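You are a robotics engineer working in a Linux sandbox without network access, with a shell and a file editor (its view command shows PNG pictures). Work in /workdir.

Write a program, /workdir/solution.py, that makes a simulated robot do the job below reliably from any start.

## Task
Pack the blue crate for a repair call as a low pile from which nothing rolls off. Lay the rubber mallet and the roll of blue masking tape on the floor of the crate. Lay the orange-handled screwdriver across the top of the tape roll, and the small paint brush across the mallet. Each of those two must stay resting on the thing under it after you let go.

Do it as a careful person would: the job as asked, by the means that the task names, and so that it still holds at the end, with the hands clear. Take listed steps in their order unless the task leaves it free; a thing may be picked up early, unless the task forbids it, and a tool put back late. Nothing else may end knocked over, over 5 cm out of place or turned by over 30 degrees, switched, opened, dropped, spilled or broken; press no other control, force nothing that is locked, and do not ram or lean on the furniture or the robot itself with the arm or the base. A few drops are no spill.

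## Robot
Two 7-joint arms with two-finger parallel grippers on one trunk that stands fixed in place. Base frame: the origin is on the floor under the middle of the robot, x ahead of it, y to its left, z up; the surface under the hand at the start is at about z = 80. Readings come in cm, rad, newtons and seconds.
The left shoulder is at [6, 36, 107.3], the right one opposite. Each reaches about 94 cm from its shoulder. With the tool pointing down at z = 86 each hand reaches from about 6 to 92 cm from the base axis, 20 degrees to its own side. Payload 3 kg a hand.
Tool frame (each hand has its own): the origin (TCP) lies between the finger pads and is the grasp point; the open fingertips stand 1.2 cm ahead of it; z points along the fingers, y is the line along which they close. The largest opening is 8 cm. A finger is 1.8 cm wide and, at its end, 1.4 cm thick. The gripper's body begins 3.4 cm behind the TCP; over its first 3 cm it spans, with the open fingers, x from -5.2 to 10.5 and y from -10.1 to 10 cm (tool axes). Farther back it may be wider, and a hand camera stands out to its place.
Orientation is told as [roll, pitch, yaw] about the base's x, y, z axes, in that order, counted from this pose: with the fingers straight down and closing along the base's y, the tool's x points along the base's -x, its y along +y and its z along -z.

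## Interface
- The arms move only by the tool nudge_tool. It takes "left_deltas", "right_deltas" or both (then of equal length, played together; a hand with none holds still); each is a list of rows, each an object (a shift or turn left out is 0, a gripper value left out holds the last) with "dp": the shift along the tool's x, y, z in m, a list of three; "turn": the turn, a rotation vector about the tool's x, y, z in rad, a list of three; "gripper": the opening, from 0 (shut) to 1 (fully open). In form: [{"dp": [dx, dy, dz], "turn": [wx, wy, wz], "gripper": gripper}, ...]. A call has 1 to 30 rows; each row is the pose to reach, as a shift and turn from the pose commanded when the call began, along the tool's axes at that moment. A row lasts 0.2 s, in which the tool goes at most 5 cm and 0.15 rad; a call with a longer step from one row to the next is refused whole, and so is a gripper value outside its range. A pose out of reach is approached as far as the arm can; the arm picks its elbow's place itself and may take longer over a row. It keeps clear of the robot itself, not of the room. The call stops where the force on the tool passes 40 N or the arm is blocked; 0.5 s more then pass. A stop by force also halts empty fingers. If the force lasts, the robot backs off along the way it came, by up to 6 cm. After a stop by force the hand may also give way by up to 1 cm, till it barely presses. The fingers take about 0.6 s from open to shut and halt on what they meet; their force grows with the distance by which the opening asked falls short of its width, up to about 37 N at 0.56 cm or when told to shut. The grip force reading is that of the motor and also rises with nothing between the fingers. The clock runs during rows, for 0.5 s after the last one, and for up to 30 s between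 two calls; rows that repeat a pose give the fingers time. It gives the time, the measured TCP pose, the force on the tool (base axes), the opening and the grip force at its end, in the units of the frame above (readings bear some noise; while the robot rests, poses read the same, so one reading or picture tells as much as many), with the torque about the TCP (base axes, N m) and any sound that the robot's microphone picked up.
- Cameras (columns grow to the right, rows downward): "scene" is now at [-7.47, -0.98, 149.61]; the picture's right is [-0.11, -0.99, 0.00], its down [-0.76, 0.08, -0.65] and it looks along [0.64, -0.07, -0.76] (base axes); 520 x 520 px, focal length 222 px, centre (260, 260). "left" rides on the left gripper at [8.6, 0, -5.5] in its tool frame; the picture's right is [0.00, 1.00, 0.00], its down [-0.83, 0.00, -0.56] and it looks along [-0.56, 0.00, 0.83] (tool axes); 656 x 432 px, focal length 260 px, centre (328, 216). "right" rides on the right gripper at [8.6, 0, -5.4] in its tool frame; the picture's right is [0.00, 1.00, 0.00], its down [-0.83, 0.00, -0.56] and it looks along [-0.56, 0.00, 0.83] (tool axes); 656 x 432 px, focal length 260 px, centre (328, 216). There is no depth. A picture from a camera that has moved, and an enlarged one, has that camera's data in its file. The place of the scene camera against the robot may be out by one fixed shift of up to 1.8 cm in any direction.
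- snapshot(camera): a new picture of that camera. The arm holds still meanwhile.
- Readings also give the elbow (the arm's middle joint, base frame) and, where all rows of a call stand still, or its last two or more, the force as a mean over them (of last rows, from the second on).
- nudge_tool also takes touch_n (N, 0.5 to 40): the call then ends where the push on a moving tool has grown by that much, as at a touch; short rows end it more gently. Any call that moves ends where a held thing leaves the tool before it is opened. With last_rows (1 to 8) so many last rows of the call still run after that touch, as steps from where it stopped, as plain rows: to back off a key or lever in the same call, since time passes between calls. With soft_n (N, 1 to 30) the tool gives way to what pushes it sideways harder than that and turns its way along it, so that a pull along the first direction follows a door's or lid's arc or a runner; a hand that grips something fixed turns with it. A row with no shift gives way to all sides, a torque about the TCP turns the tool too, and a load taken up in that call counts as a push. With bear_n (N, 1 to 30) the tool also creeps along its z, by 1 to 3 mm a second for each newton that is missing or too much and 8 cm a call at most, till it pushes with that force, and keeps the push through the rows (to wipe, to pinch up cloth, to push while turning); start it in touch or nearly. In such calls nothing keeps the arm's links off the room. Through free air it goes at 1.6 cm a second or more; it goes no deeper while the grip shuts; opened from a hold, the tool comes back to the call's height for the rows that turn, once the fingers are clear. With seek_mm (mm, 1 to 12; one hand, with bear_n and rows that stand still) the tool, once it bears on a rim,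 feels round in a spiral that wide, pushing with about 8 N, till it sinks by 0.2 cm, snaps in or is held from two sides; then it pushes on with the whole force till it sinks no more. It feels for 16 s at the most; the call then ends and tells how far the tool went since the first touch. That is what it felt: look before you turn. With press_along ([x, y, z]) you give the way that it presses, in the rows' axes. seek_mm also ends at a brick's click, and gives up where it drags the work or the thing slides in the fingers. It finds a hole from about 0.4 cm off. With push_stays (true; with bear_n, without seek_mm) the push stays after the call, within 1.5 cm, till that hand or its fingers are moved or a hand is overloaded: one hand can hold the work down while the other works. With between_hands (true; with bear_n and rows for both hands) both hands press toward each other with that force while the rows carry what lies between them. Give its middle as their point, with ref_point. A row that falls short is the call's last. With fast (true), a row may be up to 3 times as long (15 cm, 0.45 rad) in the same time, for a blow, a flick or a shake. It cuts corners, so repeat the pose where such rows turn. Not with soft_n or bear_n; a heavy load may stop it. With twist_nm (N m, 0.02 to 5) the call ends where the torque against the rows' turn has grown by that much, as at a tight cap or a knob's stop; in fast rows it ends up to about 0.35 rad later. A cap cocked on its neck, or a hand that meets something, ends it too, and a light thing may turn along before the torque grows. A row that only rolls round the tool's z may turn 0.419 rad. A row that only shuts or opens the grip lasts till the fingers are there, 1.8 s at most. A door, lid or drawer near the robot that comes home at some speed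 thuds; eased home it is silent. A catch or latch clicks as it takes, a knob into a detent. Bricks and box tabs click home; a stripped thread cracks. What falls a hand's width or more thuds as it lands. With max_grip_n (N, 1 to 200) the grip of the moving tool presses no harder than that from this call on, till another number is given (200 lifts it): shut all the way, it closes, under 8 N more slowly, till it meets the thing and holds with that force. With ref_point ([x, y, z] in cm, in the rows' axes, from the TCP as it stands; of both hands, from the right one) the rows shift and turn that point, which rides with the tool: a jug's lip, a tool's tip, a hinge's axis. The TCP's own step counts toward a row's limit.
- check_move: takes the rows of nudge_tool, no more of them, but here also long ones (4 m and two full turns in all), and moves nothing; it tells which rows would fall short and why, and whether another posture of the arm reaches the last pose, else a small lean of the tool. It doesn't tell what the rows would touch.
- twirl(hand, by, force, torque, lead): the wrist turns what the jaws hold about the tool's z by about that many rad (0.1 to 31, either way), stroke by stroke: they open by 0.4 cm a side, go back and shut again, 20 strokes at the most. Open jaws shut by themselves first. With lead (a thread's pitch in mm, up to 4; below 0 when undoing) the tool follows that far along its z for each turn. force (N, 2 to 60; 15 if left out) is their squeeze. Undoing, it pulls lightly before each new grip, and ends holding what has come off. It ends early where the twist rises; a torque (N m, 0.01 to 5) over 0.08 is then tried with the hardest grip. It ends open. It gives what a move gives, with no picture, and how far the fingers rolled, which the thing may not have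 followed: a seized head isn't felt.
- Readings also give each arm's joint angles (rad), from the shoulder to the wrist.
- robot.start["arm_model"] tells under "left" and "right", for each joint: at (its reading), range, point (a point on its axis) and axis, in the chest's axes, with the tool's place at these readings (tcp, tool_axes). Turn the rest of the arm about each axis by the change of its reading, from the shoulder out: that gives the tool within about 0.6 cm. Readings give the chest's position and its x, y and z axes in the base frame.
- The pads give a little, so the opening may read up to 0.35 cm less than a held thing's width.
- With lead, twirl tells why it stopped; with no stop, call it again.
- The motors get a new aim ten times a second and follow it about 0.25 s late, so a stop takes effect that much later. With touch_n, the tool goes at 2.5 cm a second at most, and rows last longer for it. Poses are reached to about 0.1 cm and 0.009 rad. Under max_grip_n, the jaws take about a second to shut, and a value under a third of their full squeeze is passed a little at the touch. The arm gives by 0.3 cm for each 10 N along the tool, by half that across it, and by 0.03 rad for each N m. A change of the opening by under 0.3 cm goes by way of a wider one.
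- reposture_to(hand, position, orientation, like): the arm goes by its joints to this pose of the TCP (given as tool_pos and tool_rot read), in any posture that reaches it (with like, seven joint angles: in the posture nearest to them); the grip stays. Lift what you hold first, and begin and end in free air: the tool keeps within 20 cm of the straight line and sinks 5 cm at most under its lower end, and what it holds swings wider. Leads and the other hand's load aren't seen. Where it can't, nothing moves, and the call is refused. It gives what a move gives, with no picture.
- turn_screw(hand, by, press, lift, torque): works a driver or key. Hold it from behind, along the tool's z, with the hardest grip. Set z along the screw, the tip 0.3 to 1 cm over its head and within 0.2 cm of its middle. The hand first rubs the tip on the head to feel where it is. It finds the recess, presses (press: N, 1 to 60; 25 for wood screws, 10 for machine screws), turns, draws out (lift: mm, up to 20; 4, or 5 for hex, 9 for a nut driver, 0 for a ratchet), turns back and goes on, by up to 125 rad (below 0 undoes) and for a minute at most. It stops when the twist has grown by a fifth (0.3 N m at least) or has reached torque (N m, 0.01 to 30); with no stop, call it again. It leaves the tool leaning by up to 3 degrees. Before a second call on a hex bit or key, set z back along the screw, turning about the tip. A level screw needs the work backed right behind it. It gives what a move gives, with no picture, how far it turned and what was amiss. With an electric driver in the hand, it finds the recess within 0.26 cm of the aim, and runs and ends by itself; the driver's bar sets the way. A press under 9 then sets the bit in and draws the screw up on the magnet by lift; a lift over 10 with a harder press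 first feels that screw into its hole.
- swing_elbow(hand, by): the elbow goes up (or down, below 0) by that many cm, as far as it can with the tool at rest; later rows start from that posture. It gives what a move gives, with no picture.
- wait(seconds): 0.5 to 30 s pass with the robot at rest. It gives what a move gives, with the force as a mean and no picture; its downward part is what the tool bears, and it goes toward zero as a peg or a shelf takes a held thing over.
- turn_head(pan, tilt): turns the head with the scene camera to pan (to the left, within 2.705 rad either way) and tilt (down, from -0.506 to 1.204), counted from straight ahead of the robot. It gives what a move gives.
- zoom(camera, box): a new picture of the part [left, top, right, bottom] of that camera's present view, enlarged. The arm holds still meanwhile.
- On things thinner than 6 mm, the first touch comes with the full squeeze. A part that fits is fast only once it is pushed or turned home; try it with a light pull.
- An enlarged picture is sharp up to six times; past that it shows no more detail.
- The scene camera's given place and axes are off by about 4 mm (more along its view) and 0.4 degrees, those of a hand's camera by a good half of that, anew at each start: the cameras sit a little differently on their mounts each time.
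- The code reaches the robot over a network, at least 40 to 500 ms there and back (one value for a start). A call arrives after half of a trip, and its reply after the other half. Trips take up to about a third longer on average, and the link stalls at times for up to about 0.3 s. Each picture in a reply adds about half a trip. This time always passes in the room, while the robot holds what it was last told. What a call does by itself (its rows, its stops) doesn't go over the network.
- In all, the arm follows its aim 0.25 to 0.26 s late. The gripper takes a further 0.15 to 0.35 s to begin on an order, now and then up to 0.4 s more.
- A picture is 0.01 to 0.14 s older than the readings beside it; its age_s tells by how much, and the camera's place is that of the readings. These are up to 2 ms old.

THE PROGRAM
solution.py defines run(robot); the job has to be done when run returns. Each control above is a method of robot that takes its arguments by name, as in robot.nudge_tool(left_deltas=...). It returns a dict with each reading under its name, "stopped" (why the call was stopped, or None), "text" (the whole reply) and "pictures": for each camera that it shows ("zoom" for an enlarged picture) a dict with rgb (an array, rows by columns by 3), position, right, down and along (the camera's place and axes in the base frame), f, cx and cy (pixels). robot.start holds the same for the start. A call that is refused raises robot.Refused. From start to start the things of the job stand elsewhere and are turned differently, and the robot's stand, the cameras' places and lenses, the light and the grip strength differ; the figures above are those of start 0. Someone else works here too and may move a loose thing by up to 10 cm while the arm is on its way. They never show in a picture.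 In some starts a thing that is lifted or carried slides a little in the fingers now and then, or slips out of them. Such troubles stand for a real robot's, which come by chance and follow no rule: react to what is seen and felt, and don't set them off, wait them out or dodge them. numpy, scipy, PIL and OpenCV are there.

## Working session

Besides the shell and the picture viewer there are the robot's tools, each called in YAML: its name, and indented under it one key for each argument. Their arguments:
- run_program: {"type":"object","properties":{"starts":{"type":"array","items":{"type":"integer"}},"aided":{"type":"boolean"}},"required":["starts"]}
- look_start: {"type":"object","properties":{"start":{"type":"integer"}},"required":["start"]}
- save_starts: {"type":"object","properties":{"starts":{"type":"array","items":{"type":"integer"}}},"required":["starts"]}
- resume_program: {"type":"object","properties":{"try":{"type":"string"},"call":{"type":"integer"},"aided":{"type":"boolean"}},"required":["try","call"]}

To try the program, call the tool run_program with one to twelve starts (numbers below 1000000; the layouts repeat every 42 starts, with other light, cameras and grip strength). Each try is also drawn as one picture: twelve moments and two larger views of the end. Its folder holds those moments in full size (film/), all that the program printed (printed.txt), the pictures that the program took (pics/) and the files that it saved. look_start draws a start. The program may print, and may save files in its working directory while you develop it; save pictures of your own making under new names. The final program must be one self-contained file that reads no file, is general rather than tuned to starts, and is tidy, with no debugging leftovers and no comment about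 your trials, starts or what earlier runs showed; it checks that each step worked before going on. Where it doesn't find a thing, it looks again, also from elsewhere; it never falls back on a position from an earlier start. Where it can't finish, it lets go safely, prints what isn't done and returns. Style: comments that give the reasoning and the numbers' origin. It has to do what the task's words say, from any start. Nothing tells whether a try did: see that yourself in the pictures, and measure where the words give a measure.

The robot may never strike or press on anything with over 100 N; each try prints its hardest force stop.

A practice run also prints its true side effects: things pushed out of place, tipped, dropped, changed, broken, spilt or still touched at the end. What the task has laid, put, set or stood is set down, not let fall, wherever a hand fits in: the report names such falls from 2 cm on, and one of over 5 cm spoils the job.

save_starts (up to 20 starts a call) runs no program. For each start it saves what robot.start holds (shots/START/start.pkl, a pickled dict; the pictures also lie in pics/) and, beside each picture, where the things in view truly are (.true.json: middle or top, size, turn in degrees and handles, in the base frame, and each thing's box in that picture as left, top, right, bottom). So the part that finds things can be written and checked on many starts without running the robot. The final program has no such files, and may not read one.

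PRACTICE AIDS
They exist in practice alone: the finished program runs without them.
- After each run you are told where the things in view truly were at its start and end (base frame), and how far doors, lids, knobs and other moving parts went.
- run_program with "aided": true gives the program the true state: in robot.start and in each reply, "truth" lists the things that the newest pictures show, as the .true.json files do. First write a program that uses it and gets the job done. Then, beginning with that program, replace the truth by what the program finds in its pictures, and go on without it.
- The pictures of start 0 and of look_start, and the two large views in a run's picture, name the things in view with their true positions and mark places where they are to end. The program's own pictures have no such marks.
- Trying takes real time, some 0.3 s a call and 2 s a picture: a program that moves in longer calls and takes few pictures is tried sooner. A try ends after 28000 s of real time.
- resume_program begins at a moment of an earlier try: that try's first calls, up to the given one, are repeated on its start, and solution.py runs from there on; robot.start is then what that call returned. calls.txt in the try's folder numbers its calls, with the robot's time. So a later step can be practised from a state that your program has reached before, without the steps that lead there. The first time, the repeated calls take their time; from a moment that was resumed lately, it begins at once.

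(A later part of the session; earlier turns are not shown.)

```bash
cd /workdir/dev; cat p2_vision.py
```

```text
# -------------------------------------------------------------------------------------- vision

def soft(value, width):
    return 0.5 + 0.5 * np.tanh(value / width)


class View:
    """A hand camera's picture as soft colour classes, with the hand itself masked out."""

    def __init__(self, picture, tool, opening):
        self.eye = np.array(picture['position'], float)
        self.axes = np.array([picture['right'], picture['down'], picture['along']], float)
        self.f = picture['f']
        self.centre = np.array([picture['cx'], picture['cy']]) - 0.5  # array indices are pixel middles
        rgb = cv2.GaussianBlur(np.asarray(picture['rgb'], np.float32), (0, 0), 0.6)
        r, g, b = cv2.split(rgb)
        self.shade = np.log(g + 10)
        # Warmth reads about -0.3 on blue (and on the green floor, by the second term), 0 on black,
        # 0.15 on wood and 0.3 on yellow and orange, whatever the brightness; limits lie halfway.
        green = np.maximum(0, g - np.maximum(r, b)) / (g + 10)
        warmth = (r - b) / (r + b + 20) - green
        solid = soft(warmth + 0.12, 0.07)
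        self.blue = (1 - solid) * (green < 0.05) * soft(b - 75, 15)  # lit blue: table, crate and tape
        light = np.maximum(soft(g - 135, 30), soft(warmth - 0.13, 0.05))
        vivid = soft(warmth - 0.18, 0.06)
        red = soft((r - g) / (r + g + 20) - 0.11, 0.04)
        self.classes = np.stack([1 - solid, solid * (1 - light), solid * light,
                                 vivid * (1 - red), vivid * red, solid, soft(0.09 - warmth, 0.06), 0.5 + 0 * solid])
        a = opening / 2
        finger = np.r_[corners((-1.05, 1.05), (a - 0.15, a + 1.6), (1.35, -0.8)),
                       corners((-1.4, 1.4), (a + 0.1, a + 3.1), (-3.6,))]
        mask = np.ones(r.shape, np.uint8)
        for piece in (finger, finger * [1, -1, 1], corners((-5.2, 2.3), (-10.1, 10.1), (-3.4,))):
            hull = cv2.convexHull(self.project(apply(tool, piece)).astype(np.int32))
            cv2.fillConvexPoly(mask, hull, 0)
        mask[[0, 1, -2, -1], :] = mask[:, [0, 1, -2, -1]] = 0  # what falls outside is clipped to the border
        self.open = mask.astype(np.float32)

    def project(self, points):
        q = (points - self.eye) @ self.axes.T
        return self.centre + self.f * q[..., :2] / np.maximum(q[..., 2:], 1e-3)

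    def pixels(self, points):
        """Row and column for each point, kept inside the picture."""
        at = self.project(points)
        return np.clip(at[..., 1], 0, self.open.shape[0] - 1), np.clip(at[..., 0], 0, self.open.shape[1] - 1)

    def sample(self, image, points):
        """The image, and whether the room is in view there, at a grid of points."""
        row, col = (v.astype(np.float32) for v in self.pixels(points))
        return cv2.remap(image, col, row, cv2.INTER_LINEAR), cv2.remap(self.open, col, row, cv2.INTER_LINEAR) > 0.99


class Outline:
    """The borders between a thing's colours as seen from `eye`, all in the thing's frame."""

    def __init__(self, thing, eye, spacing=0.35):
        self.eye = eye
        self.cones = []  # nearest piece last, so that it covers the others
        points, normals, inside = [], [], []
        for colour, piece in sorted(thing.pieces, key=lambda p: -np.linalg.norm(p[1].mean(0) - eye)):
            ahead = unit(piece.mean(0) - eye)
            side = unit(np.cross(ahead, [0.6, 0.8, 0.05]))
            rays = piece - eye
            flat = rays @ np.array([side, np.cross(ahead, side)]).T / np.maximum(rays @ ahead, 0.1)[:, None]
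            start = piece[cv2.convexHull(flat.astype(np.float32), returnPoints=False)[:, 0]]
            end = np.roll(start, -1, axis=0)
            planes = unit(np.cross(start - eye, end - eye))
            planes *= -np.sign(planes @ ahead)[:, None]
            self.cones.append((colour, planes))
            walked = np.r_[0, np.cumsum(np.linalg.norm(end - start, axis=1))]
            along = np.arange(spacing / 2, walked[-1], spacing)
            edge = np.searchsorted(walked, along) - 1
            points.append(start[edge] + unit(end - start)[edge] * (along - walked[edge])[:, None])
            normals.append(planes[edge])
            inside.append(np.full(len(edge), colour))
        points, normals, inside = map(np.concatenate, (points, normals, inside))
        outside = self.colour_at(points + 0.15 * normals)
        keep = (self.colour_at(points - 0.15 * normals) == inside) & (outside != inside)
        keep &= (inside != ANY) & (outside != ANY) & (inside != SHINY) & ((inside != SOLID) | (outside == BACK))
        self.points, self.normals, self.inside, self.outside = points[keep], normals[keep], inside[keep], outside[keep]

    def colour_at(self, points):
        colour = np.full(len(points), BACK)
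        for piece_colour, planes in self.cones:
            colour[((points - self.eye) @ planes.T).max(1) < 0] = piece_colour
        return colour

    def probes(self, stride):
        """Points on both sides of the borders, the colour due at each, and weights that sum to 1."""
        points = np.concatenate([(self.points + d * self.normals)[k % stride::stride]
                                 for k, d in enumerate((-0.7, -0.17, 0.35, 0.8))])
        colour = self.colour_at(points)
        points, colour = points[colour != ANY], colour[colour != ANY]
        weight = 1 / np.sqrt(np.bincount(colour)[colour])  # small coloured parts tell the most
        back = (colour == BACK) | (colour == SHINY)
        weight[back] *= weight[~back].sum() / (weight[back].sum() + 1e-9)  # so that bare table scores nothing
        return points, colour, weight / weight.sum()


def agreement(view, poses, probes):
    """For each pose: how well the colours fit (-1 to 1; unseen probes add 0) and the share in view."""
    points, colour, weight = probes
    scores, shares = [], []
    for chunk in np.array_split(poses, len(poses) // 1500 + 1):
        row, col = (np.rint(v).astype(np.intp) for v in view.pixels(apply(chunk, points)))
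        seen = view.open[row, col]
        scores.append((seen * (2 * view.classes[colour, row, col] - 1)) @ weight)
        shares.append(seen @ weight)
    return np.concatenate(scores), np.concatenate(shares)


def outline_in(view, thing, where):
    return Outline(thing, apply(inverse(where), [view.eye])[0])


Fit = namedtuple('Fit', 'pose quality share')  # how well the part in view fits (up to 1); the share in view


def fit_of(views, thing, where):
    """Two views disagree by the camera's own error, so then each may shift the thing by 0.25 cm."""
    play = corners((0, -0.25, 0.25), (0, -0.25, 0.25), (0,))[:1 if len(views) == 1 else 9]
    poses = shifted(np.tile(where, (len(play), 1, 1)), play)
    score = share = 0.0
    for view in views:
        scores, shares = agreement(view, poses, outline_in(view, thing, where).probes(1))
        score, share = score + scores.max(), share + shares[scores.argmax()]
    return Fit(where, score / max(share, 1e-3), share / len(views))


def without(view, things):
    """The view with those of the things masked out that it shows where they are thought to be, since
    parts of them could pass for another. Its list `present` leaves out the things that it shows gone."""
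    masked, cover = copy.copy(view), np.zeros(view.open.shape, np.uint8)
    fits = {thing: fit_of([view], thing, thing.pose) for thing in things}
    masked.present = [thing for thing, fit in fits.items() if fit.quality > 0.25 or fit.share < 0.4]
    for thing, fit in fits.items():
        if fit.quality > 0.25 and not isinstance(thing, Tape):  # the tape's thin ring passes for nothing else
            for _, piece in thing.pieces:
                points = apply(thing.pose, piece)
                hull = cv2.convexHull(view.project(points).astype(np.int32))
                margin = 0.6 * view.f / np.linalg.norm(points.mean(0) - view.eye)  # for the pose's error
                cv2.polylines(cv2.fillConvexPoly(cover, hull, 1), [hull], True, 1, int(2 * margin) + 1)
    masked.open = view.open * (1 - cv2.dilate(cover * (view.classes[SOLID] > 0.4), np.ones((3, 3))))
    return masked


def border_misses(view, thing, where, reach):
    """Points and normals of the outline, how far the nearest colour border is from each, and weights."""
    outline = outline_in(view, thing, where)
    offsets = np.arange(-reach - 0.3, reach + 0.31, 0.05)
    row, col = view.pixels(apply(where, outline.points[:, None] + offsets[:, None] * outline.normals[:, None]))
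    inner, outer = (ndimage.map_coordinates(view.classes, [colour[:, None] + 0 * row, row, col], order=1)
                    for colour in (outline.inside, outline.outside))
    seen = ndimage.minimum_filter1d(view.open[row.astype(np.intp), col.astype(np.intp)], 9, axis=1)
    step = -seen * ndimage.gaussian_filter1d(inner - outer, 2.0, order=1, axis=1)
    peak = np.argmax(step * np.exp(-0.5 * (offsets / reach) ** 2), axis=1)
    near = np.maximum(step, 0) * (np.abs(offsets - offsets[peak, None]) < 0.26)
    miss = near ** 2 @ offsets / ((near ** 2).sum(1) + 1e-9)
    # A clean border sums to 2. Neighbouring points share their errors, so each counts as good to 0.25 cm.
    weight = seen[:, len(offsets) // 2] * (near.sum(1) / 2 / 0.25) ** 2
    return outline.points, outline.normals, miss, weight


def refine(views, thing, where, prior, spread, pivot=(0.0, 0.0, 0.0)):
    """Slide the outline onto the colour borders near it (least squares, stray borders weighted down).

    `spread` tells how far the pose may be from `prior`: along, then about, the thing's x, y and z
    at its point `pivot`.
    """
    stiffness, centre = np.diag(np.asarray(spread, float) ** -2), pose(*pivot)
    for reach in (1.2, 0.8, 0.5, 0.5, 0.3, 0.3):
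        borders = [border_misses(view, thing, where, reach) for view in views]
        points, normals, miss, trust = map(np.concatenate, zip(*borders))
        slope = np.c_[normals, np.cross(points - pivot, normals)]
        off = inverse(prior @ centre) @ where @ centre
        off = np.r_[off[:3, 3], Rotation.from_matrix(off[:3, :3]).as_rotvec()]
        move = np.zeros(6)
        for scale in (reach / 2, reach / 3, reach / 4):
            weighted = slope.T * trust / (1 + ((miss - slope @ move) / scale) ** 2)
            move = np.linalg.solve(weighted @ slope + stiffness, weighted @ miss - stiffness @ off)
        where = where @ centre @ pose(*move[:3], *move[:2:-1]) @ inverse(centre)
    return fit_of(views, thing, where)


def merit(fit):
    return fit.quality * np.sqrt(fit.share)


def likeliest(views, thing, poses, count, about=None):
    """The few poses, not alike, that fit the colours best. The outline is that of the pose `about`
    which they lie around, or else that from above."""
    if not len(poses):
        return []
    score = 0
    for view in views:
        outline = Outline(thing, np.array([0, 0, 60.0])) if about is None else outline_in(view, thing, about)
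        score = score + agreement(view, poses, outline.probes(4))[0]
    best = []
    for _ in range(count):
        best.append(poses[np.argmax(score)])
        score[(gap(poses, best[-1]) < 1.5) & (angle_between(poses, best[-1]) < 0.25)] = -np.inf
    return best


def occupied(view, spots, height):
    """Each of the spots over which the view is not blue at this height, once for every heading."""
    solid, seen = view.sample(view.classes[SOLID], spots[None] + [0, 0, height])
    spots = spots[seen[0] & (solid[0] > 0.3)]
    index, yaw = combos(np.arange(len(spots)), np.arange(60) * np.pi / 30)
    return spots[index], yaw


def lying_at(view, thing, spots):
    """All ways in which the thing could lie flat with its key spot over one of the spots."""
    spots, yaw = occupied(view, spots, thing.height + 1.0)
    x, y, z = spots.T
    return thing.lying(x - thing.key * np.cos(yaw), y - thing.key * np.sin(yaw), yaw, z)


def perched_at(view, thing, spots, crate):
    """All ways in which the thing could lie on the crate's rim: balanced on a wall, or across a corner."""
    def inside_by(points):
        return (RIM_INNER + 0.5 - np.abs(apply(inverse(crate), points)[..., :2])).min(-1)

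    poses = lying_at(view, thing, spots[np.abs(inside_by(spots)) < 10.0] * [1, 1, 0] + [0, 0, RIM_Z])
    depth = inside_by(apply(poses, [(thing.balance, 0, 0)]))[:, 0]
    return poses[(depth > -2.0) & (depth < 6.0)]


def leaning_at(view, thing, spots, crate):
    """All ways in which the thing could have its foot on one of the spots and lean on the crate."""
    foot, radius = thing.foot
    feet, yaw = occupied(view, spots, radius)
    steps = np.arange(3.0, np.abs(thing.balls[:, 0] - foot).max() + 1.5, 0.25)
    plan = apply(inverse(crate) @ pose(*feet.T, yaw), np.outer(-np.sign(foot) * steps, (1, 0, 0)))
    wall = (np.abs(plan[..., :2]) < RIM_OUTER).all(-1) & (np.abs(plan[..., :2]) > RIM_INNER).any(-1)
    run = steps[wall.argmax(1)]
    # It lies on the rim, its axis about 1.5 cm higher, or if it is too short for that ends at the wall.
    slope = np.minimum(np.arctan2(RIM_Z + 1.5 - feet[:, 2] - radius, run), np.arccos(run / steps[-1]))
    return (raised(pose(*feet.T, yaw, np.sign(foot) * slope), radius) @ pose(-foot))[wall.any(1) & (slope > 0.15)]


def rim_scores(view, centre, yaw, span, cell):
    """How well the rim's eight edges fit changes of shade, for crate centres on a square grid."""
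    margin = int(round(span / cell))
    half = np.rint((RIM_OUTER + 1.0) / cell).astype(int) + margin
    u, v = np.meshgrid(*(np.arange(-h, h + 1) * cell for h in half), indexing='ij')
    points = apply(pose(*centre, RIM_Z, yaw), np.stack([u, v, 0 * u], -1))
    values, seen = view.sample(np.dstack([view.shade, view.blue]), points)
    lag = max(1, int(round(0.2 / cell)))
    total = 0
    for axis in (0, 1):
        shade, blue, known = (np.swapaxes(m, 0, axis) for m in (values[..., 0], values[..., 1], seen))
        rise = (np.roll(shade, -lag, 0) - np.roll(shade, lag, 0)) * np.roll(known, -lag, 0) * np.roll(known, lag, 0)
        # Averaging along the wall keeps long straight edges and wipes out slots and clutter.
        rise = np.tanh(ndimage.uniform_filter1d(rise, int(3 / cell), axis=1) / 0.25)
        length = int(2 * RIM_INNER[1 - axis] / cell) | 1
        window = slice(half[1 - axis] - margin, half[1 - axis] + margin + 1)
        signed, plain, foreign = (ndimage.uniform_filter1d(m, length, axis=1)[:, window]
                                  for m in (rise, np.abs(rise), known * (1 - blue)))
        rows = half[axis] + np.arange(-margin, margin + 1)
        score = 0
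        for side in (-1, 1):
            outer, inner = side * RIM_OUTER[axis] / cell, side * RIM_INNER[axis] / cell
            # The rim is blue and faces the light, so it is mostly brighter than what lies beside it.
            for line, offset in ((0.3 * plain - 0.7 * side * signed, outer), (0.3 * plain + 0.7 * side * signed, inner),
                                 (-1.5 * foreign, (outer + inner) / 2)):
                score = score + ndimage.shift(line, (-offset, 0), order=1)[rows]
        total = total + np.swapaxes(score, 0, axis)
    return total / 8


def fit_crate(views, about, turns, span, cell, loyalty=0.0):
    """The crate's best pose within `span` and these turns of the pose `about`, and its score.

    `loyalty` is the score that a move of 1 cm must gain; it holds what the views leave open.
    """
    best = (about, -np.inf)
    for turn in turns:
        score = sum(rim_scores(view, about[:2, 3], yaw_of(about) + turn, span, cell) for view in views)
        u, v = np.meshgrid(*[(np.arange(len(score)) - len(score) // 2) * cell] * 2, indexing='ij')
        score = score - loyalty * (u ** 2 + v ** 2 + (15 * turn) ** 2)
        if score.max() > best[1]:
            best = (about @ pose(yaw=turn) @ pose(u.flat[score.argmax()], v.flat[score.argmax()]), score.max())
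    return best


def refine_crate(views, about):
    return fit_crate(views, about, np.radians(np.arange(-2.0, 2.1, 0.5)), 1.6, 0.1, loyalty=0.015)[0]


def measure_table(left, right):
    """The table's near, right and left edge and the pile's front and right end, from two high views."""
    xs, ys = np.arange(35, 125, 0.5), np.arange(-80, 70, 0.5)
    points = np.stack([*np.meshgrid(xs, ys, indexing='ij'), np.full((len(xs), len(ys)), TABLE_Z)], -1)

    def profile(view, image, x_range, y_range, axis):
        """The mean of the image along a strip of the table, for each x (axis 0) or y (axis 1)."""
        value, seen = view.sample(image, points)
        seen &= ((points[..., :2] >= [x_range[0], y_range[0]]) & (points[..., :2] <= [x_range[1], y_range[1]])).all(-1)
        return (value * seen).sum(1 - axis) / np.maximum(seen.sum(1 - axis), 1)

    def onset(values, places, depth):
        """Where the values step up and stay up for `depth` cm."""
        n = int(2 * depth)
        sums = np.r_[0, np.cumsum(np.r_[np.zeros(n), values, np.zeros(n)])]
        return places[np.argmax((sums[2 * n:] - 2 * sums[n:-n] + sums[:-2 * n])[:len(values)])]

    y_left = onset(profile(left, left.blue, (58, 90), (0, 70), 1)[::-1], ys[::-1], 8)
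    y_right = onset(profile(right, right.blue, (58, 90), (-80, -20), 1), ys, 8)
    near = onset(profile(left, left.blue, (35, 80), (y_left - 14, y_left - 2), 0)
                 + profile(right, right.blue, (35, 80), (y_right + 2, y_right + 14), 0), xs, 8)
    front = onset(profile(left, 1 - left.blue, (85, 125), (y_left - 35, y_left - 8), 0), xs, 12)
    end = onset(profile(right, 1 - right.blue, (front + 1, front + 9), (y_right + 2, y_right + 45), 1), ys, 8)
    return near, y_right, y_left, front - 1.0, end - 1.0  # the pile's round parts bulge by about 1 cm
```

```bash
cd /workdir/dev; sed -n 1,330p p3_plan.py
```

```text
# ------------------------------------------------------------------------------------ planning

HOVER_Z = 99.5      # TCP height at which the hand is clear of the rim
RELEASE = 1.6       # by so much the fingers open to let go
IMPOSSIBLE = 1000.0  # cost of what cannot be done; an easy move costs about 0 to 3
LONGEST_SPAN = 71.3  # shoulder to wrist; the stretched arm measures 71.9
LEAST_BEND = 0.17    # forearm to tool; with less the wrist nears its singular, straight pose
TWIST_RANGE = (-3.648, 2.077)  # of the last joint

# The hand as balls (x, y, z, radius) in the tool's frame: body, side box, camera, last link, knob.
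HAND = np.array([(x, y, z, 0) for x, z in ((-2.1, -3.5), (2.1, -3.5), (-2.6, -9), (2.6, -9)) for y in np.linspace(-9.8, 9.8, 7)]
                + [(x, y, -6, 0) for x in (-2.6, 2.6) for y in (-10.1, 10.1)]
                + [(x, y, z, 0) for x, z in ((-5.2, -4.9), (-5.2, -8.8), (8.7, -5.3), (10.6, -6.4), (9.5, -8.5)) for y in (-1.6, 1.6)]
                + [(6, 0, -8, 1.5), (0, 0, -14, 4.7), (0, 0, -20.7, 5.2), (0, -7.5, -13, 2), (0, 7.5, -13, 2)])


def finger_points(opening):
    """Points in the tool's frame, for each opening: the eight corners of the fingertips, four of the
    knuckles, and three on the way along which the fingers shut."""
    tip, knuckle = corners((-0.9, 0.9), (0, 1.4), (1.2,)), corners((-1.0, 1.0), (2.0,), (-1.0,))
    points = np.r_[tip, tip * [1, -1, 1], knuckle, knuckle * [1, -1, 1], [(0, 0, 1.2)] * 3]
    sides = np.repeat([1, -1, 1, -1, 0.5, 0, -0.5], [4, 4, 2, 2, 1, 1, 1])[:, None] * [0, 0.5, 0]
    return points + np.asarray(opening)[..., None, None] * sides


def posture(side, tools):
    """The arm (side: 1 left, -1 right) at these tool poses, elbow up, from its link lengths.

    Returns shoulder-to-wrist span, the wrist's bend and twist, and balls that cover the forearm.
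    """
    shoulder = np.array([6.0, 36.0 * side, 107.3])
    across, along = tools[..., :3, 0], tools[..., :3, 2]
    flange = tools[..., :3, 3] - 20.7 * along
    forearm = unit(flange - shoulder)
    for _ in range(5):  # the wrist sits 8.8 cm beside the tool's axis, toward the forearm
        inward = unit(np.sum(forearm * along, -1, keepdims=True) * along - forearm)
        wrist = flange + 8.8 * inward
        span = np.linalg.norm(wrist - shoulder, axis=-1, keepdims=True)
        line = (wrist - shoulder) / span
        up = unit([0, 0, 1] - line[..., 2:] * line)
        drop = np.arccos(np.clip((span ** 2 + 39.28 ** 2 - 32.66 ** 2) / (2 * 39.28 * span), -1, 1)) + 0.211
        forearm = np.cos(drop) * line - np.sin(drop) * up
    bend = np.arcsin(np.clip(-np.sum(along * (np.sin(drop) * line + np.cos(drop) * up), -1), -1, 1))
    twist = side * np.arctan2(np.sum(np.cross(across, inward) * along, -1), np.sum(across * inward, -1))
    middle = np.mean(TWIST_RANGE)
    inner = side * np.cross(inward, along)  # the wrist's housing stands out to this side
    balls = np.stack([wrist - back * forearm + out * inner for back, out in ((0, 0), (0, 8), (9, 8), (18, 4), (28, 0))], -2)
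    return span[..., 0], bend, middle + wrap(twist - middle), balls, np.array([5.5, 5.3, 4.0, 5.5, 6.5])


def turn_between(side, a, b):
    """About how far the hand turns from a to b, going the way round that keeps the last joint in its range."""
    bearings = [np.arctan2(tool[..., 1, 3] - 36.0 * side, tool[..., 0, 3] - 6.0) for tool in (a, b)]
    return side * (posture(side, b)[2] - posture(side, a)[2]) + bearings[1] - bearings[0]


def strain(value, least, easy):
    """A cost that is 0 from `easy` on, 1 at `least` and impossible beyond."""
    x = np.maximum(0, (easy - value) / (easy - least))
    return np.where(x > 1, IMPOSSIBLE * x, x * x)


def prism_distance(level, above):
    """Distance to an upright prism from the level distance to its outline and the height over its top."""
    return np.hypot(np.maximum(level, 0), np.maximum(above, 0)) + np.minimum(np.maximum(level, above), 0)


def bar_distance(points, bar):
    a, b, radius, _ = bar
    dx, dy = points[..., 0] - a[0], points[..., 1] - a[1]
    ux, uy = b[:2] - a[:2]
    t = np.clip((dx * ux + dy * uy) / (ux * ux + uy * uy + 1e-9), 0, 1)
    return np.hypot(dx - t * ux, dy - t * uy) - radius


def bars_at(bars, where):
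    """A thing's bars in the base frame."""
    out = []
    for a, b, radius, top in bars:
        a, b = apply(where, [(*a, 0), (*b, 0)])
        out.append((a, b, radius, max(a[2], b[2]) + top))
    return out


def apart(thing, other):
    """Level clearance between two things."""
    points = apply(thing.pose, thing.balls)
    return min((bar_distance(points, bar) - thing.radii).min() for bar in bars_at(other.bars, other.pose))


def hover_over(tools, height=HOVER_Z):
    out = tools.copy()
    out[..., 2, 3] = np.maximum(out[..., 2, 3], height)
    return out


def cheapest(costs, *arrays):
    """Along the second axis: the least cost and what belongs to it in each array."""
    at = np.arange(len(costs)), costs.argmin(1)
    return [a[at] for a in (costs, *arrays)]


class Grasps:
    """The ways to hold a thing: the tool's pose in its frame, the width gripped, and a cost."""

    def __init__(self, thing):
        hold, pitch, roll = combos(np.arange(len(thing.holds)), np.linspace(-0.84, 0.84, 15), thing.rolls)
        x, y, z, yaw, self.width, cost = np.array(thing.holds, float)[hold].T
        # Most things lie a little aslant; taking that out lets a plain grasp be upright.
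        self.tool = pose(x, y, z, pitch=-thing.pitch) @ pose(yaw=yaw, pitch=pitch, roll=roll) @ DOWN
        self.firm = ~np.isnan(cost)
        self.plain = np.isin(np.round(np.abs(pitch), 2), (0.0, 0.36)) & (roll == 0)
        self.cost = np.where(self.firm, cost, 2.0) + 3 * pitch ** 2 + 12 * roll ** 2
        body = apply(self.tool, HAND[:, :3])  # leaning far, it would meet the thing itself
        free = [prism_distance(bar_distance(body, bar), body[..., 2] - bar[3]) for bar in bars_at(thing.bars, pose())]
        self.cost += strain((np.min(free, 0) - HAND[:, 3]).min(-1), 0.0, 1.0)


class Room:
    """What is known of table, pile, crate and things, and what it costs to work among them."""

    def __init__(self):
        self.things = self.mallet, self.tape, self.screwdriver, self.brush = Mallet(), Tape(), Screwdriver(), Brush()
        self.screwdriver.support, self.brush.support = self.tape, self.mallet
        self.grasps = {thing: Grasps(thing) for thing in self.things}
        self.crate = None
        self.near = self.right = self.left = self.pile_end = None
        self.pile_front = np.inf
        self.failures = []  # tool poses at which something went wrong
        self.landings = {thing: [] for thing in self.things}  # where each came to lie when it fell

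    def in_crate(self, points):
        return (np.abs(apply(inverse(self.crate), points)[..., :2]) < RIM_INNER).all(-1)

    def holds(self, thing):
        return thing.pose is not None and self.in_crate(thing.pose[None, :3, 3])[0]

    def surface(self, where):
        return np.where(self.in_crate(where[..., None, :3, 3])[..., 0], FLOOR_Z, TABLE_Z)

    def lies_flat(self, thing, where):
        return where[2, 3] < self.surface(where) + thing.height + 1.0 and tilt_of(where) < 0.17

    def can_slide(self, thing):
        """Not if it is up on the rim or leans on it."""
        return thing.pose[2, 3] < FLOOR_Z + 6.0

    def rest(self, thing, where, others):
        """How the thing would rest at this place and heading: with its centre of mass as low as the
        surface and those of the others that lie flat there allow."""
        surface = self.surface(where)
        flat = thing.lying(*where[:2, 3], yaw_of(where), surface)
        points, ground = apply(flat, thing.balls), np.zeros(len(thing.balls))
        for other in others:
            if self.lies_flat(other, other.pose):
                for bar in bars_at(other.bars, other.pose):
                    ground = np.maximum(ground, (bar_distance(points, bar) < -0.3) * (bar[3] - 0.3 - surface))
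        slopes = np.linspace(-0.6, 0.6, 25)
        lifts = (ground + np.outer(slopes, thing.balls[:, 0] - thing.balance)).max(1)
        k = np.argmin(lifts + 1.5 * np.abs(slopes))  # within 1.5 cm of balance it is taken to lie level
        return raised(flat, lifts[k]) @ pose(thing.balance, pitch=slopes[k]) @ pose(-thing.balance)

    def wall_distance(self, points, inside):
        """Distance to the crate for points (N, M, 3) that belong inside or outside it (N)."""
        uv = np.abs(apply(inverse(self.crate), points)[..., :2])
        outer = prism_distance(*np.moveaxis(uv - CRATE_HALF, -1, 0))
        level = np.where(inside[..., None], (RIM_INNER - uv).min(-1), outer)
        return prism_distance(level, points[..., 2] - RIM_Z)

    def pile_distance(self, points):
        return prism_distance(self.pile_front - points[..., 0], self.pile_end - points[..., 1])

    def edge_distance(self, points):
        x, y = points[..., 0], points[..., 1]
        return np.minimum(x - self.near, np.minimum(y - self.right, self.left - y))

    def edge_cost(self, thing, poses):
        """A thing that rolls or slips near the table's edge is lost; they bounce up to 20 cm far."""
        centres = apply(poses, [(thing.balance, 0, 0)])[..., 0, :]
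        return 6 * strain(self.edge_distance(centres), 0.0, 20.0) * (self.surface(poses) == TABLE_Z)

    def known(self, but=None):
        return [thing for thing in self.things if thing is not but and thing.pose is not None]

    def others(self, thing):
        """Bars of all that is in the way of work on this thing: its support is not, but for its bulk."""
        return [bar for other in self.known(but=thing)
                for bar in bars_at(other.bars[:other.bulky] if other is thing.support and self.holds(other) else other.bars, other.pose)]

    def clearance(self, side, tools, opening, bars):
        """How near forearm, hand and fingers come to crate, pile, table and the bars, at each tool pose."""
        balls, radii = posture(side, tools)[3:]
        body = np.concatenate([balls, apply(tools, HAND[:, :3])], -2)
        points = np.concatenate([body, apply(tools, finger_points(opening))], -2)
        free = np.minimum(self.wall_distance(points, self.in_crate(tools[:, :3, 3])), self.pile_distance(points))
        for bar in bars:  # loose things are seen from close by and give way, so they may come nearer
            free = np.minimum(free, prism_distance(bar_distance(points, bar), points[..., 2] - bar[3]) + 0.4)
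        of_body, of_fingers = np.split(free, [body.shape[1]], axis=1)
        of_body = np.minimum(of_body, body[..., 2] - self.surface(tools)[:, None]) - np.r_[radii, HAND[:, 3]]
        return np.minimum(of_body.min(1), of_fingers.min(1))

    def hand_cost(self, side, tools, opening, bars, slack=0.0):
        """Cost of coming straight down to these tool poses: reach, wrist limits and clearance.

        With a slack of 1 the limits keep almost no margin for error.
        """
        span, bend, twist = (np.array(pair) for pair in zip(posture(side, tools)[:3], posture(side, hover_over(tools))[:3]))
        twist_left = np.minimum(twist.min(0) - TWIST_RANGE[0], TWIST_RANGE[1] - twist.max(0))
        cost = (strain(-span.max(0), -LONGEST_SPAN - 0.45 * slack, -69.0)
                + strain(bend.min(0), LEAST_BEND - 0.05 * slack, 0.45)
                + strain(twist_left, 0.2 - 0.1 * slack, 0.6))
        for failure in self.failures:  # so that the next try differs
            cost += 2.0 * (gap(tools, failure) < 1.5) * (1 + (angle_between(tools, failure) < 0.2))
        some = cost < IMPOSSIBLE  # clearance is dear to compute
        free = self.clearance(side, tools[some], np.broadcast_to(opening, some.shape)[some], bars)
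        cost[some] += 3 * strain(free, 0.8 - 0.6 * slack, 2.5)
        return cost

    def free_space(self, thing, poses, bars, thin=0.0):
        """Level clearance of the thing at these poses from crate, pile, the bars and the table's edge.

        Its parts with a radius under `thin` are left out.
        """
        points = apply(poses, thing.balls)
        inside = self.in_crate(poses[..., None, :3, 3])[..., 0]
        free = np.minimum(self.wall_distance(points, inside), self.pile_distance(points))
        for bar in bars:
            free = np.minimum(free, bar_distance(points, bar))
        free = np.where(inside[..., None], free, np.minimum(free, self.edge_distance(points) + 1.0))
        return (free - thing.radii)[..., thing.radii > thin].min(-1)

    def picks(self, side, thing, where, which, ends=None):
        """The best pick for each chosen grasp (and pose of the thing, if there are several), with
        little turning from there to the tool poses `ends`.

        Returns cost, tool pose, opening, and the thing's pose once the fingers have shut.
        """
        grasps = self.grasps[thing]
        width = grasps.width[which, None, None]
        frames = (where[..., None, :, :] @ thing.same)[..., None, :, :]
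        tools = frames @ grasps.tool[which, None, None]
        # Beside a wall the open hand may come down off centre; shutting then draws the thing over.
        aside = np.array([0.0, -1.0, 1.0])
        draw = (aside * (3.3 - width / 2))[..., None] * tools[..., :3, 1]
        tools, frames = (shifted(np.broadcast_to(f, draw.shape[:3] + (4, 4)), draw) for f in (tools, frames))
        opening = np.broadcast_to(np.where(aside == 0, np.minimum(width + 2.6, 8.0), 8.0), draw.shape[:3])
        # A leaning hand is drawn back until its lowest fingertip clears the surface.
        lowest = apply(tools, finger_points(opening)[..., :8, :])[..., 2].min(-1)
        back = np.maximum(0, self.surface(tools) + 0.25 - lowest) / -tools[..., 2, 2]
        tools = shifted(tools, -back[..., None] * tools[..., :3, 2])
        bars = self.others(thing) + (bars_at(thing.bars[:thing.bulky], where) if where.ndim == 2 else [])
        cost = np.empty(draw.shape[:3])
        for firm in (True, False):  # a hold for dragging may be on the bulk itself
            rows = grasps.firm[which] == firm
            cost[rows] = self.hand_cost(side, tools[rows], opening[rows], bars if firm else self.others(thing))
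        cost += 3 * strain(-back, -0.7, 0.0) + 3 * np.abs(aside) + 2 * tilt_of(tools) ** 2
        if ends is not None:
            cost += 0.5 * np.abs(turn_between(side, tools, ends[:, None, None]))
        return cheapest(*(a.reshape(len(a), -1, *a.shape[3:]) for a in (cost, tools, opening, frames)))

    def places(self, side, thing, goals, goal_costs, held, width, slack=0.0, now=None, loyalty=0.0):
        """The best set-down for each hold (the tool in the thing's frame): cost, tool pose, thing's pose.

        `loyalty` is the cost of each radian and each 10 cm from the tool pose `now`.
        """
        frames = goals[:, None] @ thing.same
        tools = frames @ held[:, None, None]
        cost = self.hand_cost(side, tools, np.reshape(width + RELEASE, (-1, 1, 1)), self.others(thing), slack)
        cost += goal_costs[:, None] + 2 * tilt_of(tools) ** 2
        if thing is self.screwdriver:  # leaning sideways, a fingertip would come down before the handle
            cost += strain(-np.abs(tools[..., 2, 1]), -0.1, 0.0)
        if now is not None:
            turn = np.maximum(angle_between(now, tools), np.abs(turn_between(side, now, tools)))
            cost += loyalty * (turn + gap(now, tools) / 10)
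        return cheapest(*(a.reshape(len(a), -1, *a.shape[3:]) for a in (cost, tools, np.broadcast_to(frames, tools.shape))))

    def spots(self, spacing, margin):
        """Points on the table and the crate's floor, up to `margin` from the table's edge, short of the pile."""
        x, y = combos(np.arange(self.near + margin, self.pile_front + 8, spacing),
                      np.arange(self.right + margin, self.left - margin, spacing))
        points = np.c_[x, y, 0 * x]
        points[:, 2] = np.where(self.in_crate(points), FLOOR_Z, TABLE_Z)
        return points[self.pile_distance(points) > 0]

    def stops(self, thing, avoiding=None):
        """Free poses in which the thing could be put down for a while; if it is to make way for
        another, on the table and a hand's width from that."""
        spots = self.spots(4.0, 3.0)
        index, turn = combos(np.arange(len(spots)), np.arange(1 if thing is self.tape else 12) * np.pi / 6)
        x, y, z = spots[index].T
        stops = thing.lying(x, y, yaw_of(thing.pose) + turn, z)
        bars = [(a, b, radius + 8.0 * (other is avoiding), top)
                for other in self.known(but=thing) for a, b, radius, top in bars_at(other.bars, other.pose)]
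        return stops[(self.free_space(thing, stops, bars) > 2.5) & ((z == TABLE_Z) | (avoiding is None))]

    def ceiling(self):
        """The highest point on the table, but for the pile. A thing that is lost may lie on the rim;
        the mallet may lean on it, and then stands up to z = 108."""
        tops = [bar[3] for thing in self.known() for bar in bars_at(thing.bars, thing.pose)]
        lost = [108.0 if thing is self.mallet else RIM_Z + 4.0 for thing in self.things if thing.pose is None]
        return max([RIM_Z, *tops, *lost])

    def ground(self, points, radii, carried):
        """The top of what lies within 2.5 cm of under each ball. Flat things are taken to be anywhere."""
        uv = np.abs(apply(inverse(self.crate), points)[..., :2])
        wall = np.maximum((RIM_INNER - uv).min(-1), prism_distance(*np.moveaxis(uv - CRATE_HALF, -1, 0)))
        top = np.where(wall < radii + 2.5, RIM_Z, TABLE_Z + 2.0)
        for other in self.known(but=carried):
            for bar in bars_at(other.bars, other.pose):
                top = np.maximum(top, (bar_distance(points, bar) < radii + 2.5) * bar[3])
        return top

    def free_path(self, side, start, end, carried=None, held=None):
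        """Tool poses from start to end, in reach and off the pile. The empty hand goes over everything;
        a carried thing rises only where it must, so that it never has far to fall."""
        turns = Rotation.from_matrix((np.array([start, end]) @ DOWN)[:, :3, :3])
        headings = 2 * np.arctan2(*turns.as_quat()[:, 2:].T)
        leans = (Rotation.from_rotvec(np.outer(-headings, (0, 0, 1))) * turns).as_rotvec()
        shoulder, turn = np.array([6.0, 36.0 * side]), turn_between(side, start, end)
        turn += wrap(headings[1] - headings[0] - turn)
        share = np.linspace(0, 1, int(max(gap(start, end) / 2, abs(turn) / 0.06)) + 2)
        position = start[:3, 3] + np.outer(share, end[:3, 3] - start[:3, 3])
        lean = leans[0] + np.outer(share, leans[1] - leans[0])
        load = apply(inverse(held), carried.underside) if carried else np.zeros((0, 3))
        body = np.r_[HAND[:, :3], finger_points(8.0), load]
        radii = np.pad(HAND[:, 3], (0, len(body) - len(HAND)))
        for _ in range(40):
            tools = pose(*position.T, headings[0] + share * turn)
            tools[:, :3, :3] = tools[:, :3, :3] @ Rotation.from_rotvec(lean).as_matrix()
            tools = tools @ DOWN
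```

```bash
cd /workdir/dev; sed -n 331,610p p3_plan.py
```

```text
            span, bend = posture(side, tools)[:2]
            points = apply(tools, body)
            ground = self.ground(points, radii, carried) if carried else self.ceiling()
            height = position[:, 2] + (ground + 2.5 + radii - points[..., 2]).max(1)
            height = np.maximum.accumulate(np.maximum(height, np.r_[height[1:], 0]))  # up a step early, and staying up
            position[:, 2] = np.maximum(position[:, 2], height)
            position[:, 0] -= np.maximum(0, (points[..., 0] + radii).max(1) + 3.0 - self.pile_front)
            position[:, :2] -= unit(position[:, :2] - shoulder) * np.maximum(0, span - LONGEST_SPAN)[:, None]
            lean *= 1 - 0.5 * np.clip(LEAST_BEND + 0.03 - bend, 0, 0.2)[:, None]
            if np.abs(position - tools[:, :3, 3]).max() < 0.05 and bend.min() > LEAST_BEND + 0.02:
                break
        return tools


# The tape's place along and across the crate. The first leaves about 2 cm round all four things and
# the hand; the others still leave 1 cm, and cost accordingly.
TAPE_SPOTS = np.array([(8.0, 2.5, 0.0), (10.0, 1.2, 3.0), (7.0, 5.5, 4.0), (5.8, 2.7, 4.0), (11.3, 1.0, 5.0), (7.0, 6.8, 8.0)])


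def floor_goals(room, thing, mirror):
    """The mallet lies 21 degrees off the long walls, head near one end, and the tape in the corner left free."""
    u, v = mirror
    if thing is room.tape:
        along, across, costs = TAPE_SPOTS.T
        return room.crate @ thing.lying(along * u, across * v, 0.0, 0.0), costs
    yaw = np.arctan2(v * np.sin(0.37), -u * np.cos(0.37))
    return room.crate @ thing.lying([-0.4 * u], -4.0 * v, yaw, 0.0), np.zeros(1)


BRUSH_RISE = 1.38  # from the shaft's axis to that of the brush on it


def brush_goals(mallet):
    """The brush square across the shaft, either way round, and a cost that favours the mallet's middle."""
    x, yaw = combos(np.arange(-1.0, 5.1, 1.0), (-np.pi / 2, np.pi / 2))
    return mallet @ pose(x, 0, BRUSH_RISE, yaw) @ pose(-Brush.balance), 0.08 * x ** 2


def screwdriver_goals(tape):
    """The screwdriver over the tape's middle in any direction. With that middle under x = -3 its handle
    beds in the near side of the ring and its shaft on the far side, tip 4 degrees down."""
    yaw = np.arange(48) * np.pi / 24
    return pose(*tape[:2, 3], FLOOR_Z + 2.5 + 1.15, yaw, 0.07) @ pose(3.0), np.zeros(len(yaw))


def top_goals(room, thing, mallet, tape):
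    """The goals of screwdriver or brush that have room, with mallet and tape at these poses."""
    mallet_bars, tape_bars = bars_at(room.mallet.bars, mallet), bars_at(room.tape.bars, tape)
    goals, costs = brush_goals(mallet)
    bars = tape_bars + mallet_bars[:room.mallet.bulky]
    if thing is room.brush and room.holds(room.screwdriver):
        bars += bars_at(room.screwdriver.bars, room.screwdriver.pose)
    costs = costs + 4 * strain(room.free_space(room.brush, goals, bars), 0.3, 2.0)
    if thing is room.screwdriver:  # it must leave room for the brush
        brushes = np.argsort(costs)[:4]
        bars = mallet_bars + [bar for k in brushes for bar in bars_at(room.brush.bars, goals[k])]
        goals, costs = screwdriver_goals(tape)
        costs = costs + 4 * strain(room.free_space(thing, goals, bars), 0.3, 2.0)
    keep = costs <= max(costs.min(), IMPOSSIBLE - 1)
    return goals[keep], costs[keep]


def goals_for(room, thing, mirror, laid):
    """Poses in which the thing may end, and their costs, given the things laid so far."""
    if thing.support is None:
        goals, costs = floor_goals(room, thing, mirror)
    else:
        bases = (base.pose if base in laid and base.pose is not None else floor_goals(room, base, mirror)[0][0]
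                 for base in (room.mallet, room.tape))
        goals, costs = top_goals(room, thing, *bases)
    # Nothing is to end where it fell: it is set down afresh, over 5 cm from there if there is room.
    away = np.full(len(goals), 5.5)
    for landing in room.landings[thing]:
        away = np.minimum(away, np.linalg.norm(goals[:, :3, 3] - landing[:3, 3], axis=1))
    return goals, costs + 4 * (5.5 - away)


# A carry ends in the crate or, with a stop, somewhere from where that can be done. A stroke has no grasp.
Carry = namedtuple('Carry', 'cost side tool opening gripped width firm stop')
Stroke = namedtuple('Stroke', 'cost side start end result')
SIDES = (1, -1)


def plan_carry(room, thing, goals, goal_costs):
    """The cheapest way to take the thing straight to one of the goals, and the cost of placing alone."""
    grasps = room.grasps[thing]
    firm = np.flatnonzero(grasps.firm)
    plans, placing = [], np.inf
    for side in SIDES:
        place, ends, _ = room.places(side, thing, goals, goal_costs, grasps.tool[firm], grasps.width[firm])
        place += grasps.cost[firm]
        pick, tools, openings, frames = room.picks(side, thing, thing.pose, firm, ends)
        k = np.argmin(pick + place)
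        plans.append(Carry(pick[k] + place[k], side, tools[k], openings[k], frames[k], grasps.width[firm[k]], True, None))
        placing = min(placing, place.min())
    return min(plans, key=lambda plan: plan.cost), placing


def plan_stopover(room, thing, goals, goal_costs, stops, inside_cost=0.0):
    """The cheapest way to lift or drag the thing to a stop from which either arm can take it on, or None."""
    grasps = room.grasps[thing]
    firm = np.flatnonzero(grasps.firm)
    onward = np.full(len(stops), np.inf)
    for side in SIDES:
        place = room.places(side, thing, goals, goal_costs, grasps.tool[firm], grasps.width[firm])[0]
        place = np.minimum(place, 12.0) + grasps.cost[firm]  # what blocks the goal now may be gone by then
        for k in np.argsort(place)[:3] if len(stops) else ():
            onward = np.minimum(onward, place[k] + room.picks(side, thing, stops, np.full(len(stops), firm[k]))[0])
    turns = np.abs(wrap(yaw_of(stops) - yaw_of(thing.pose)))
    onward = 2 * onward + 0.04 * gap(stops, thing.pose) + 0.4 * turns  # doubled, as a stop is for making it easy
    onward += inside_cost * (room.surface(stops) > TABLE_Z) + room.edge_cost(thing, stops)
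    stops, turns, onward = (a[onward < IMPOSSIBLE] for a in (stops, turns, onward))
    plans, others = [], room.others(thing)
    for side in SIDES if len(stops) else ():
        pick, tools, openings, frames = room.picks(side, thing, thing.pose, np.arange(len(grasps.cost)))
        pick += grasps.cost
        order = np.argsort(pick)[:np.sum(pick < IMPOSSIBLE)]
        for k in (*order[grasps.firm[order]][:12], *order[~grasps.firm[order]][:8 * room.can_slide(thing)]):
            held = inverse(frames[k]) @ tools[k]
            carry = Carry(pick[k], side, tools[k], openings[k], frames[k], grasps.width[k], grasps.firm[k], None)
            if grasps.firm[k]:
                cost, _, stop = room.places(side, thing, stops, onward, held[None], grasps.width[k])
                plans.append(carry._replace(cost=pick[k] + cost[0], stop=stop[0]))
                continue
            # A drag needs a free straight way, for the thing and for the hand.
            ends = stops @ inverse(thing.lying(*thing.pose[:2, 3], yaw_of(thing.pose), room.surface(thing.pose))) @ frames[k]
            cost = onward + room.hand_cost(side, ends @ held, openings[k], others) + strain(-turns, -0.6, 0.0)
            for j in np.argsort(cost)[:8]:
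                way = blend(frames[k], ends[j], np.linspace(0, 1, 12))
                if cost[j] < IMPOSSIBLE and is_free(room, thing, way, others) and room.hand_cost(side, way @ held, grasps.width[k], others).max() < IMPOSSIBLE:
                    plans.append(carry._replace(cost=pick[k] + cost[j], stop=ends[j]))
                    break
    return min(plans, key=lambda plan: plan.cost, default=None)


def is_free(room, thing, way, bars, thin=0.0):
    """Whether the thing can slide through these poses: never tighter than 1 cm, or than at first."""
    free = room.free_space(thing, way, bars, thin)
    return free.min() > min(1.0, free[0] - 0.2)


def awkwardness(room, side, thing, poses):
    """By how many cm the best plain grasp lacks reach or room, for each pose of the thing."""
    grasps = room.grasps[thing]
    plain = (thing.same[::3, None] if thing is room.tape else np.eye(4)) @ grasps.tool[grasps.plain]
    tools = poses[:, None] @ plain.reshape(-1, 4, 4)
    width, cost = (np.resize(a[grasps.plain], tools.shape[:2]).ravel() for a in (grasps.width, grasps.cost))
    free = room.clearance(side, tools.reshape(-1, 4, 4), width + 2.6, room.others(thing))
    lack = np.maximum(0, posture(side, hover_over(tools))[0].ravel() - 68.0) + np.maximum(0, 2.0 - free) + 0.5 * cost
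    return lack.reshape(len(poses), -1).min(1)


def pushed(thing, where, spots, shifts, spread):
    """The poses through which the thing goes as each of these spots of it is pushed by its shift.

    It yields by sliding and turning, in the shares that the spread of its friction sets.
    """
    way = [np.tile(where, (len(spots), 1, 1))]
    for _ in range(4):
        middle = apply(way[-1], [(thing.rub[0], 0, 0)])[:, 0]
        lever = (apply(way[-1], spots[:, None])[:, 0] - middle) * [1, 1, 0]
        turn = np.cross(lever, shifts / 4) / (spread ** 2 + (lever ** 2).sum(1))[:, None]
        way.append(pose(*(middle + shifts / 4 - np.cross(turn, lever)).T, turn[:, 2]) @ pose(*-middle.T) @ way[-1])
    return np.stack(way, 1)


def stroking_hands():
    """Poses of the shut hand at the start and end of a stroke, lowest point at the origin, and their costs.

    It may lean any way, and straighten up as it goes.
    """
    yaw, toward, lean, ease = combos(np.arange(16) * np.pi / 8, np.arange(16) * np.pi / 8, np.linspace(0, 0.84, 8), (1.0, 0.7))
    hands = [pose(yaw=toward, pitch=-angle) @ pose(yaw=yaw - toward) @ DOWN for angle in (lean, lean * ease)]
    for hand in hands:
        tip = np.c_[np.clip(-hand[:, 2, :2] / 0.2, -1, 1) * [0.9, 1.4], np.full(len(hand), 1.2)]
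        hand[:, :3, 3] = -np.einsum('nij,nj->ni', hand[:, :3, :3], tip)
    return *hands, 2 * lean ** 2 + (1 - ease)


def plan_stroke(room, thing):
    """The cheapest stroke of the shut fingertips that brings the thing nearer or off a wall, or None.

    Set on the table behind the thing they rake it along surely; on top of it they need friction.
    """
    if not room.can_slide(thing):
        return None
    side = 1 if thing.pose[1, 3] > 0 else -1
    index, turn, length, on_top = combos(np.arange(len(thing.spots)), np.arange(16) * np.pi / 8, (3.8, 7.0), (False, True))
    x, y, top, half = np.array(thing.spots)[index].T
    across = np.abs(np.sin(turn)) if thing is not room.tape else (x * np.cos(turn) + y * np.sin(turn) > 4.6) * 1.0
    spread = np.full(len(index), thing.rub[1])
    fit = (across > 0.67) | on_top & (thing is not room.tape)
    if thing is room.screwdriver:  # its rubber sticks to the table: from the top it only rolls, onto its next flat
        fit &= ~on_top | (across > 0.99) & (length < 4.0) & (half > 1.0)
        spread[on_top] = np.inf
    surface, bearing = room.surface(thing.pose), yaw_of(thing.pose) + turn
    direction = np.c_[np.cos(bearing), np.sin(bearing), 0 * bearing]
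    flat = thing.lying(*thing.pose[:2, 3], yaw_of(thing.pose), surface)
    ways = pushed(thing, flat, np.c_[x, y, top], direction * length[:, None], spread)
    others, bulk = room.others(thing), bars_at(thing.bars[:thing.bulky], thing.pose)
    free = [k for k in np.flatnonzero(fit) if is_free(room, thing, ways[k], others, thin=0.5)]
    lack = awkwardness(room, side, thing, np.r_[ways[free, -1], thing.pose[None]])
    prices = 0.7 * lack[:-1] + (on_top * (3.0 - across))[free]
    prices += room.edge_cost(thing, ways[free, -1]) - room.edge_cost(thing, thing.pose)
    starts, ends, hand_costs = stroking_hands()
    best = Stroke(IMPOSSIBLE, *[None] * 4)
    # At the very end of its reach the hand may come down short of the best spot on top.
    options = [(price + 3 * short, k, short) for price, after, k in zip(prices, lack, free) if after < lack[-1] - 0.4
               for short in ((0.0, 0.7, 1.4) if on_top[k] else (0.0,))]
    for price, k, short in sorted(options):
        if price >= best.cost:
            break
        behind = 0.2 + 0.7 * across[k] - short if on_top[k] else (half[k] + 1.9) / across[k]
        spot = apply(thing.pose, [(x[k], y[k], 0)])[0] - behind * direction[k]
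        spot[2] = spot[2] + top[k] - 0.3 if on_top[k] else surface + 0.4
        tools = shifted(starts, spot), shifted(ends, spot + (length[k] + behind / 2) * direction[k])
        cost = price + hand_costs + room.hand_cost(side, tools[0], 0.0, others + bulk, 0.8)
        some = np.argsort(cost)[:300]
        cost = cost[some] + room.hand_cost(side, tools[1][some], 0.0, others, 0.8)
        if cost.min() < best.cost:
            best = Stroke(cost.min(), side, *(tool[some[cost.argmin()]] for tool in tools), ways[k, -1])
    return best if best.cost < IMPOSSIBLE else None


def plan_move(room, thing, goals, goal_costs, ready=True):
    """The next move for this thing, or None: the plain carry if it is easy, else the cheapest of all ways.

    Unless the pile is ready for it, it is only taken out of the crate.
    """
    best = plan_carry(room, thing, goals, goal_costs)[0] if ready else None
    planners = ((lambda: plan_stopover(room, thing, goals, goal_costs, room.stops(thing), 0.0 if ready else 10.0), 3.0),
                (lambda: plan_stroke(room, thing), 10.0))
    for planner, surcharge in planners:  # for the further moves that must follow
        if cost_of(best) > max(9.0, surcharge + 3.0):
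            plan = planner()
            if cost_of(plan) + surcharge < cost_of(best):
                best = plan._replace(cost=plan.cost + surcharge)
    return best if cost_of(best) < IMPOSSIBLE else None


def cost_of(plan):
    return IMPOSSIBLE if plan is None else min(plan.cost, IMPOSSIBLE)


def blocker(room, thing, plan, replan):
    """The nearest neighbour, if the thing would be much easier to get at without its neighbours."""
    near = {other: other.pose for other in room.known(but=thing) if apart(thing, other) < 12.0}
    if cost_of(plan) < 20.0 or not near:
        return None
    nearest = min(near, key=lambda other: apart(thing, other))
    for other in near:
        other.pose = None
    unhindered = cost_of(replan())
    for other, where in near.items():
        other.pose = where
    return nearest if unhindered + 12.0 < cost_of(plan) else None


def best_mirror(room):
    """Of the floor plan's four mirror images, the one that is easiest to fill."""
    found = [thing.pose for thing in room.things]
    totals = {}
    for mirror in itertools.product((-1, 1), repeat=2):
        totals[mirror] = 0.0
        for done, thing in enumerate(room.things):
            goals, costs = goals_for(room, thing, mirror, room.things[:done])
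            direct, placing = plan_carry(room, thing, goals, costs)
            totals[mirror] += min(direct.cost, 8.0 + placing) + placing
            thing.pose = goals[np.argmin(costs)]
        for thing, where in zip(room.things, found):
            thing.pose = where
    return min(totals, key=totals.get)
```

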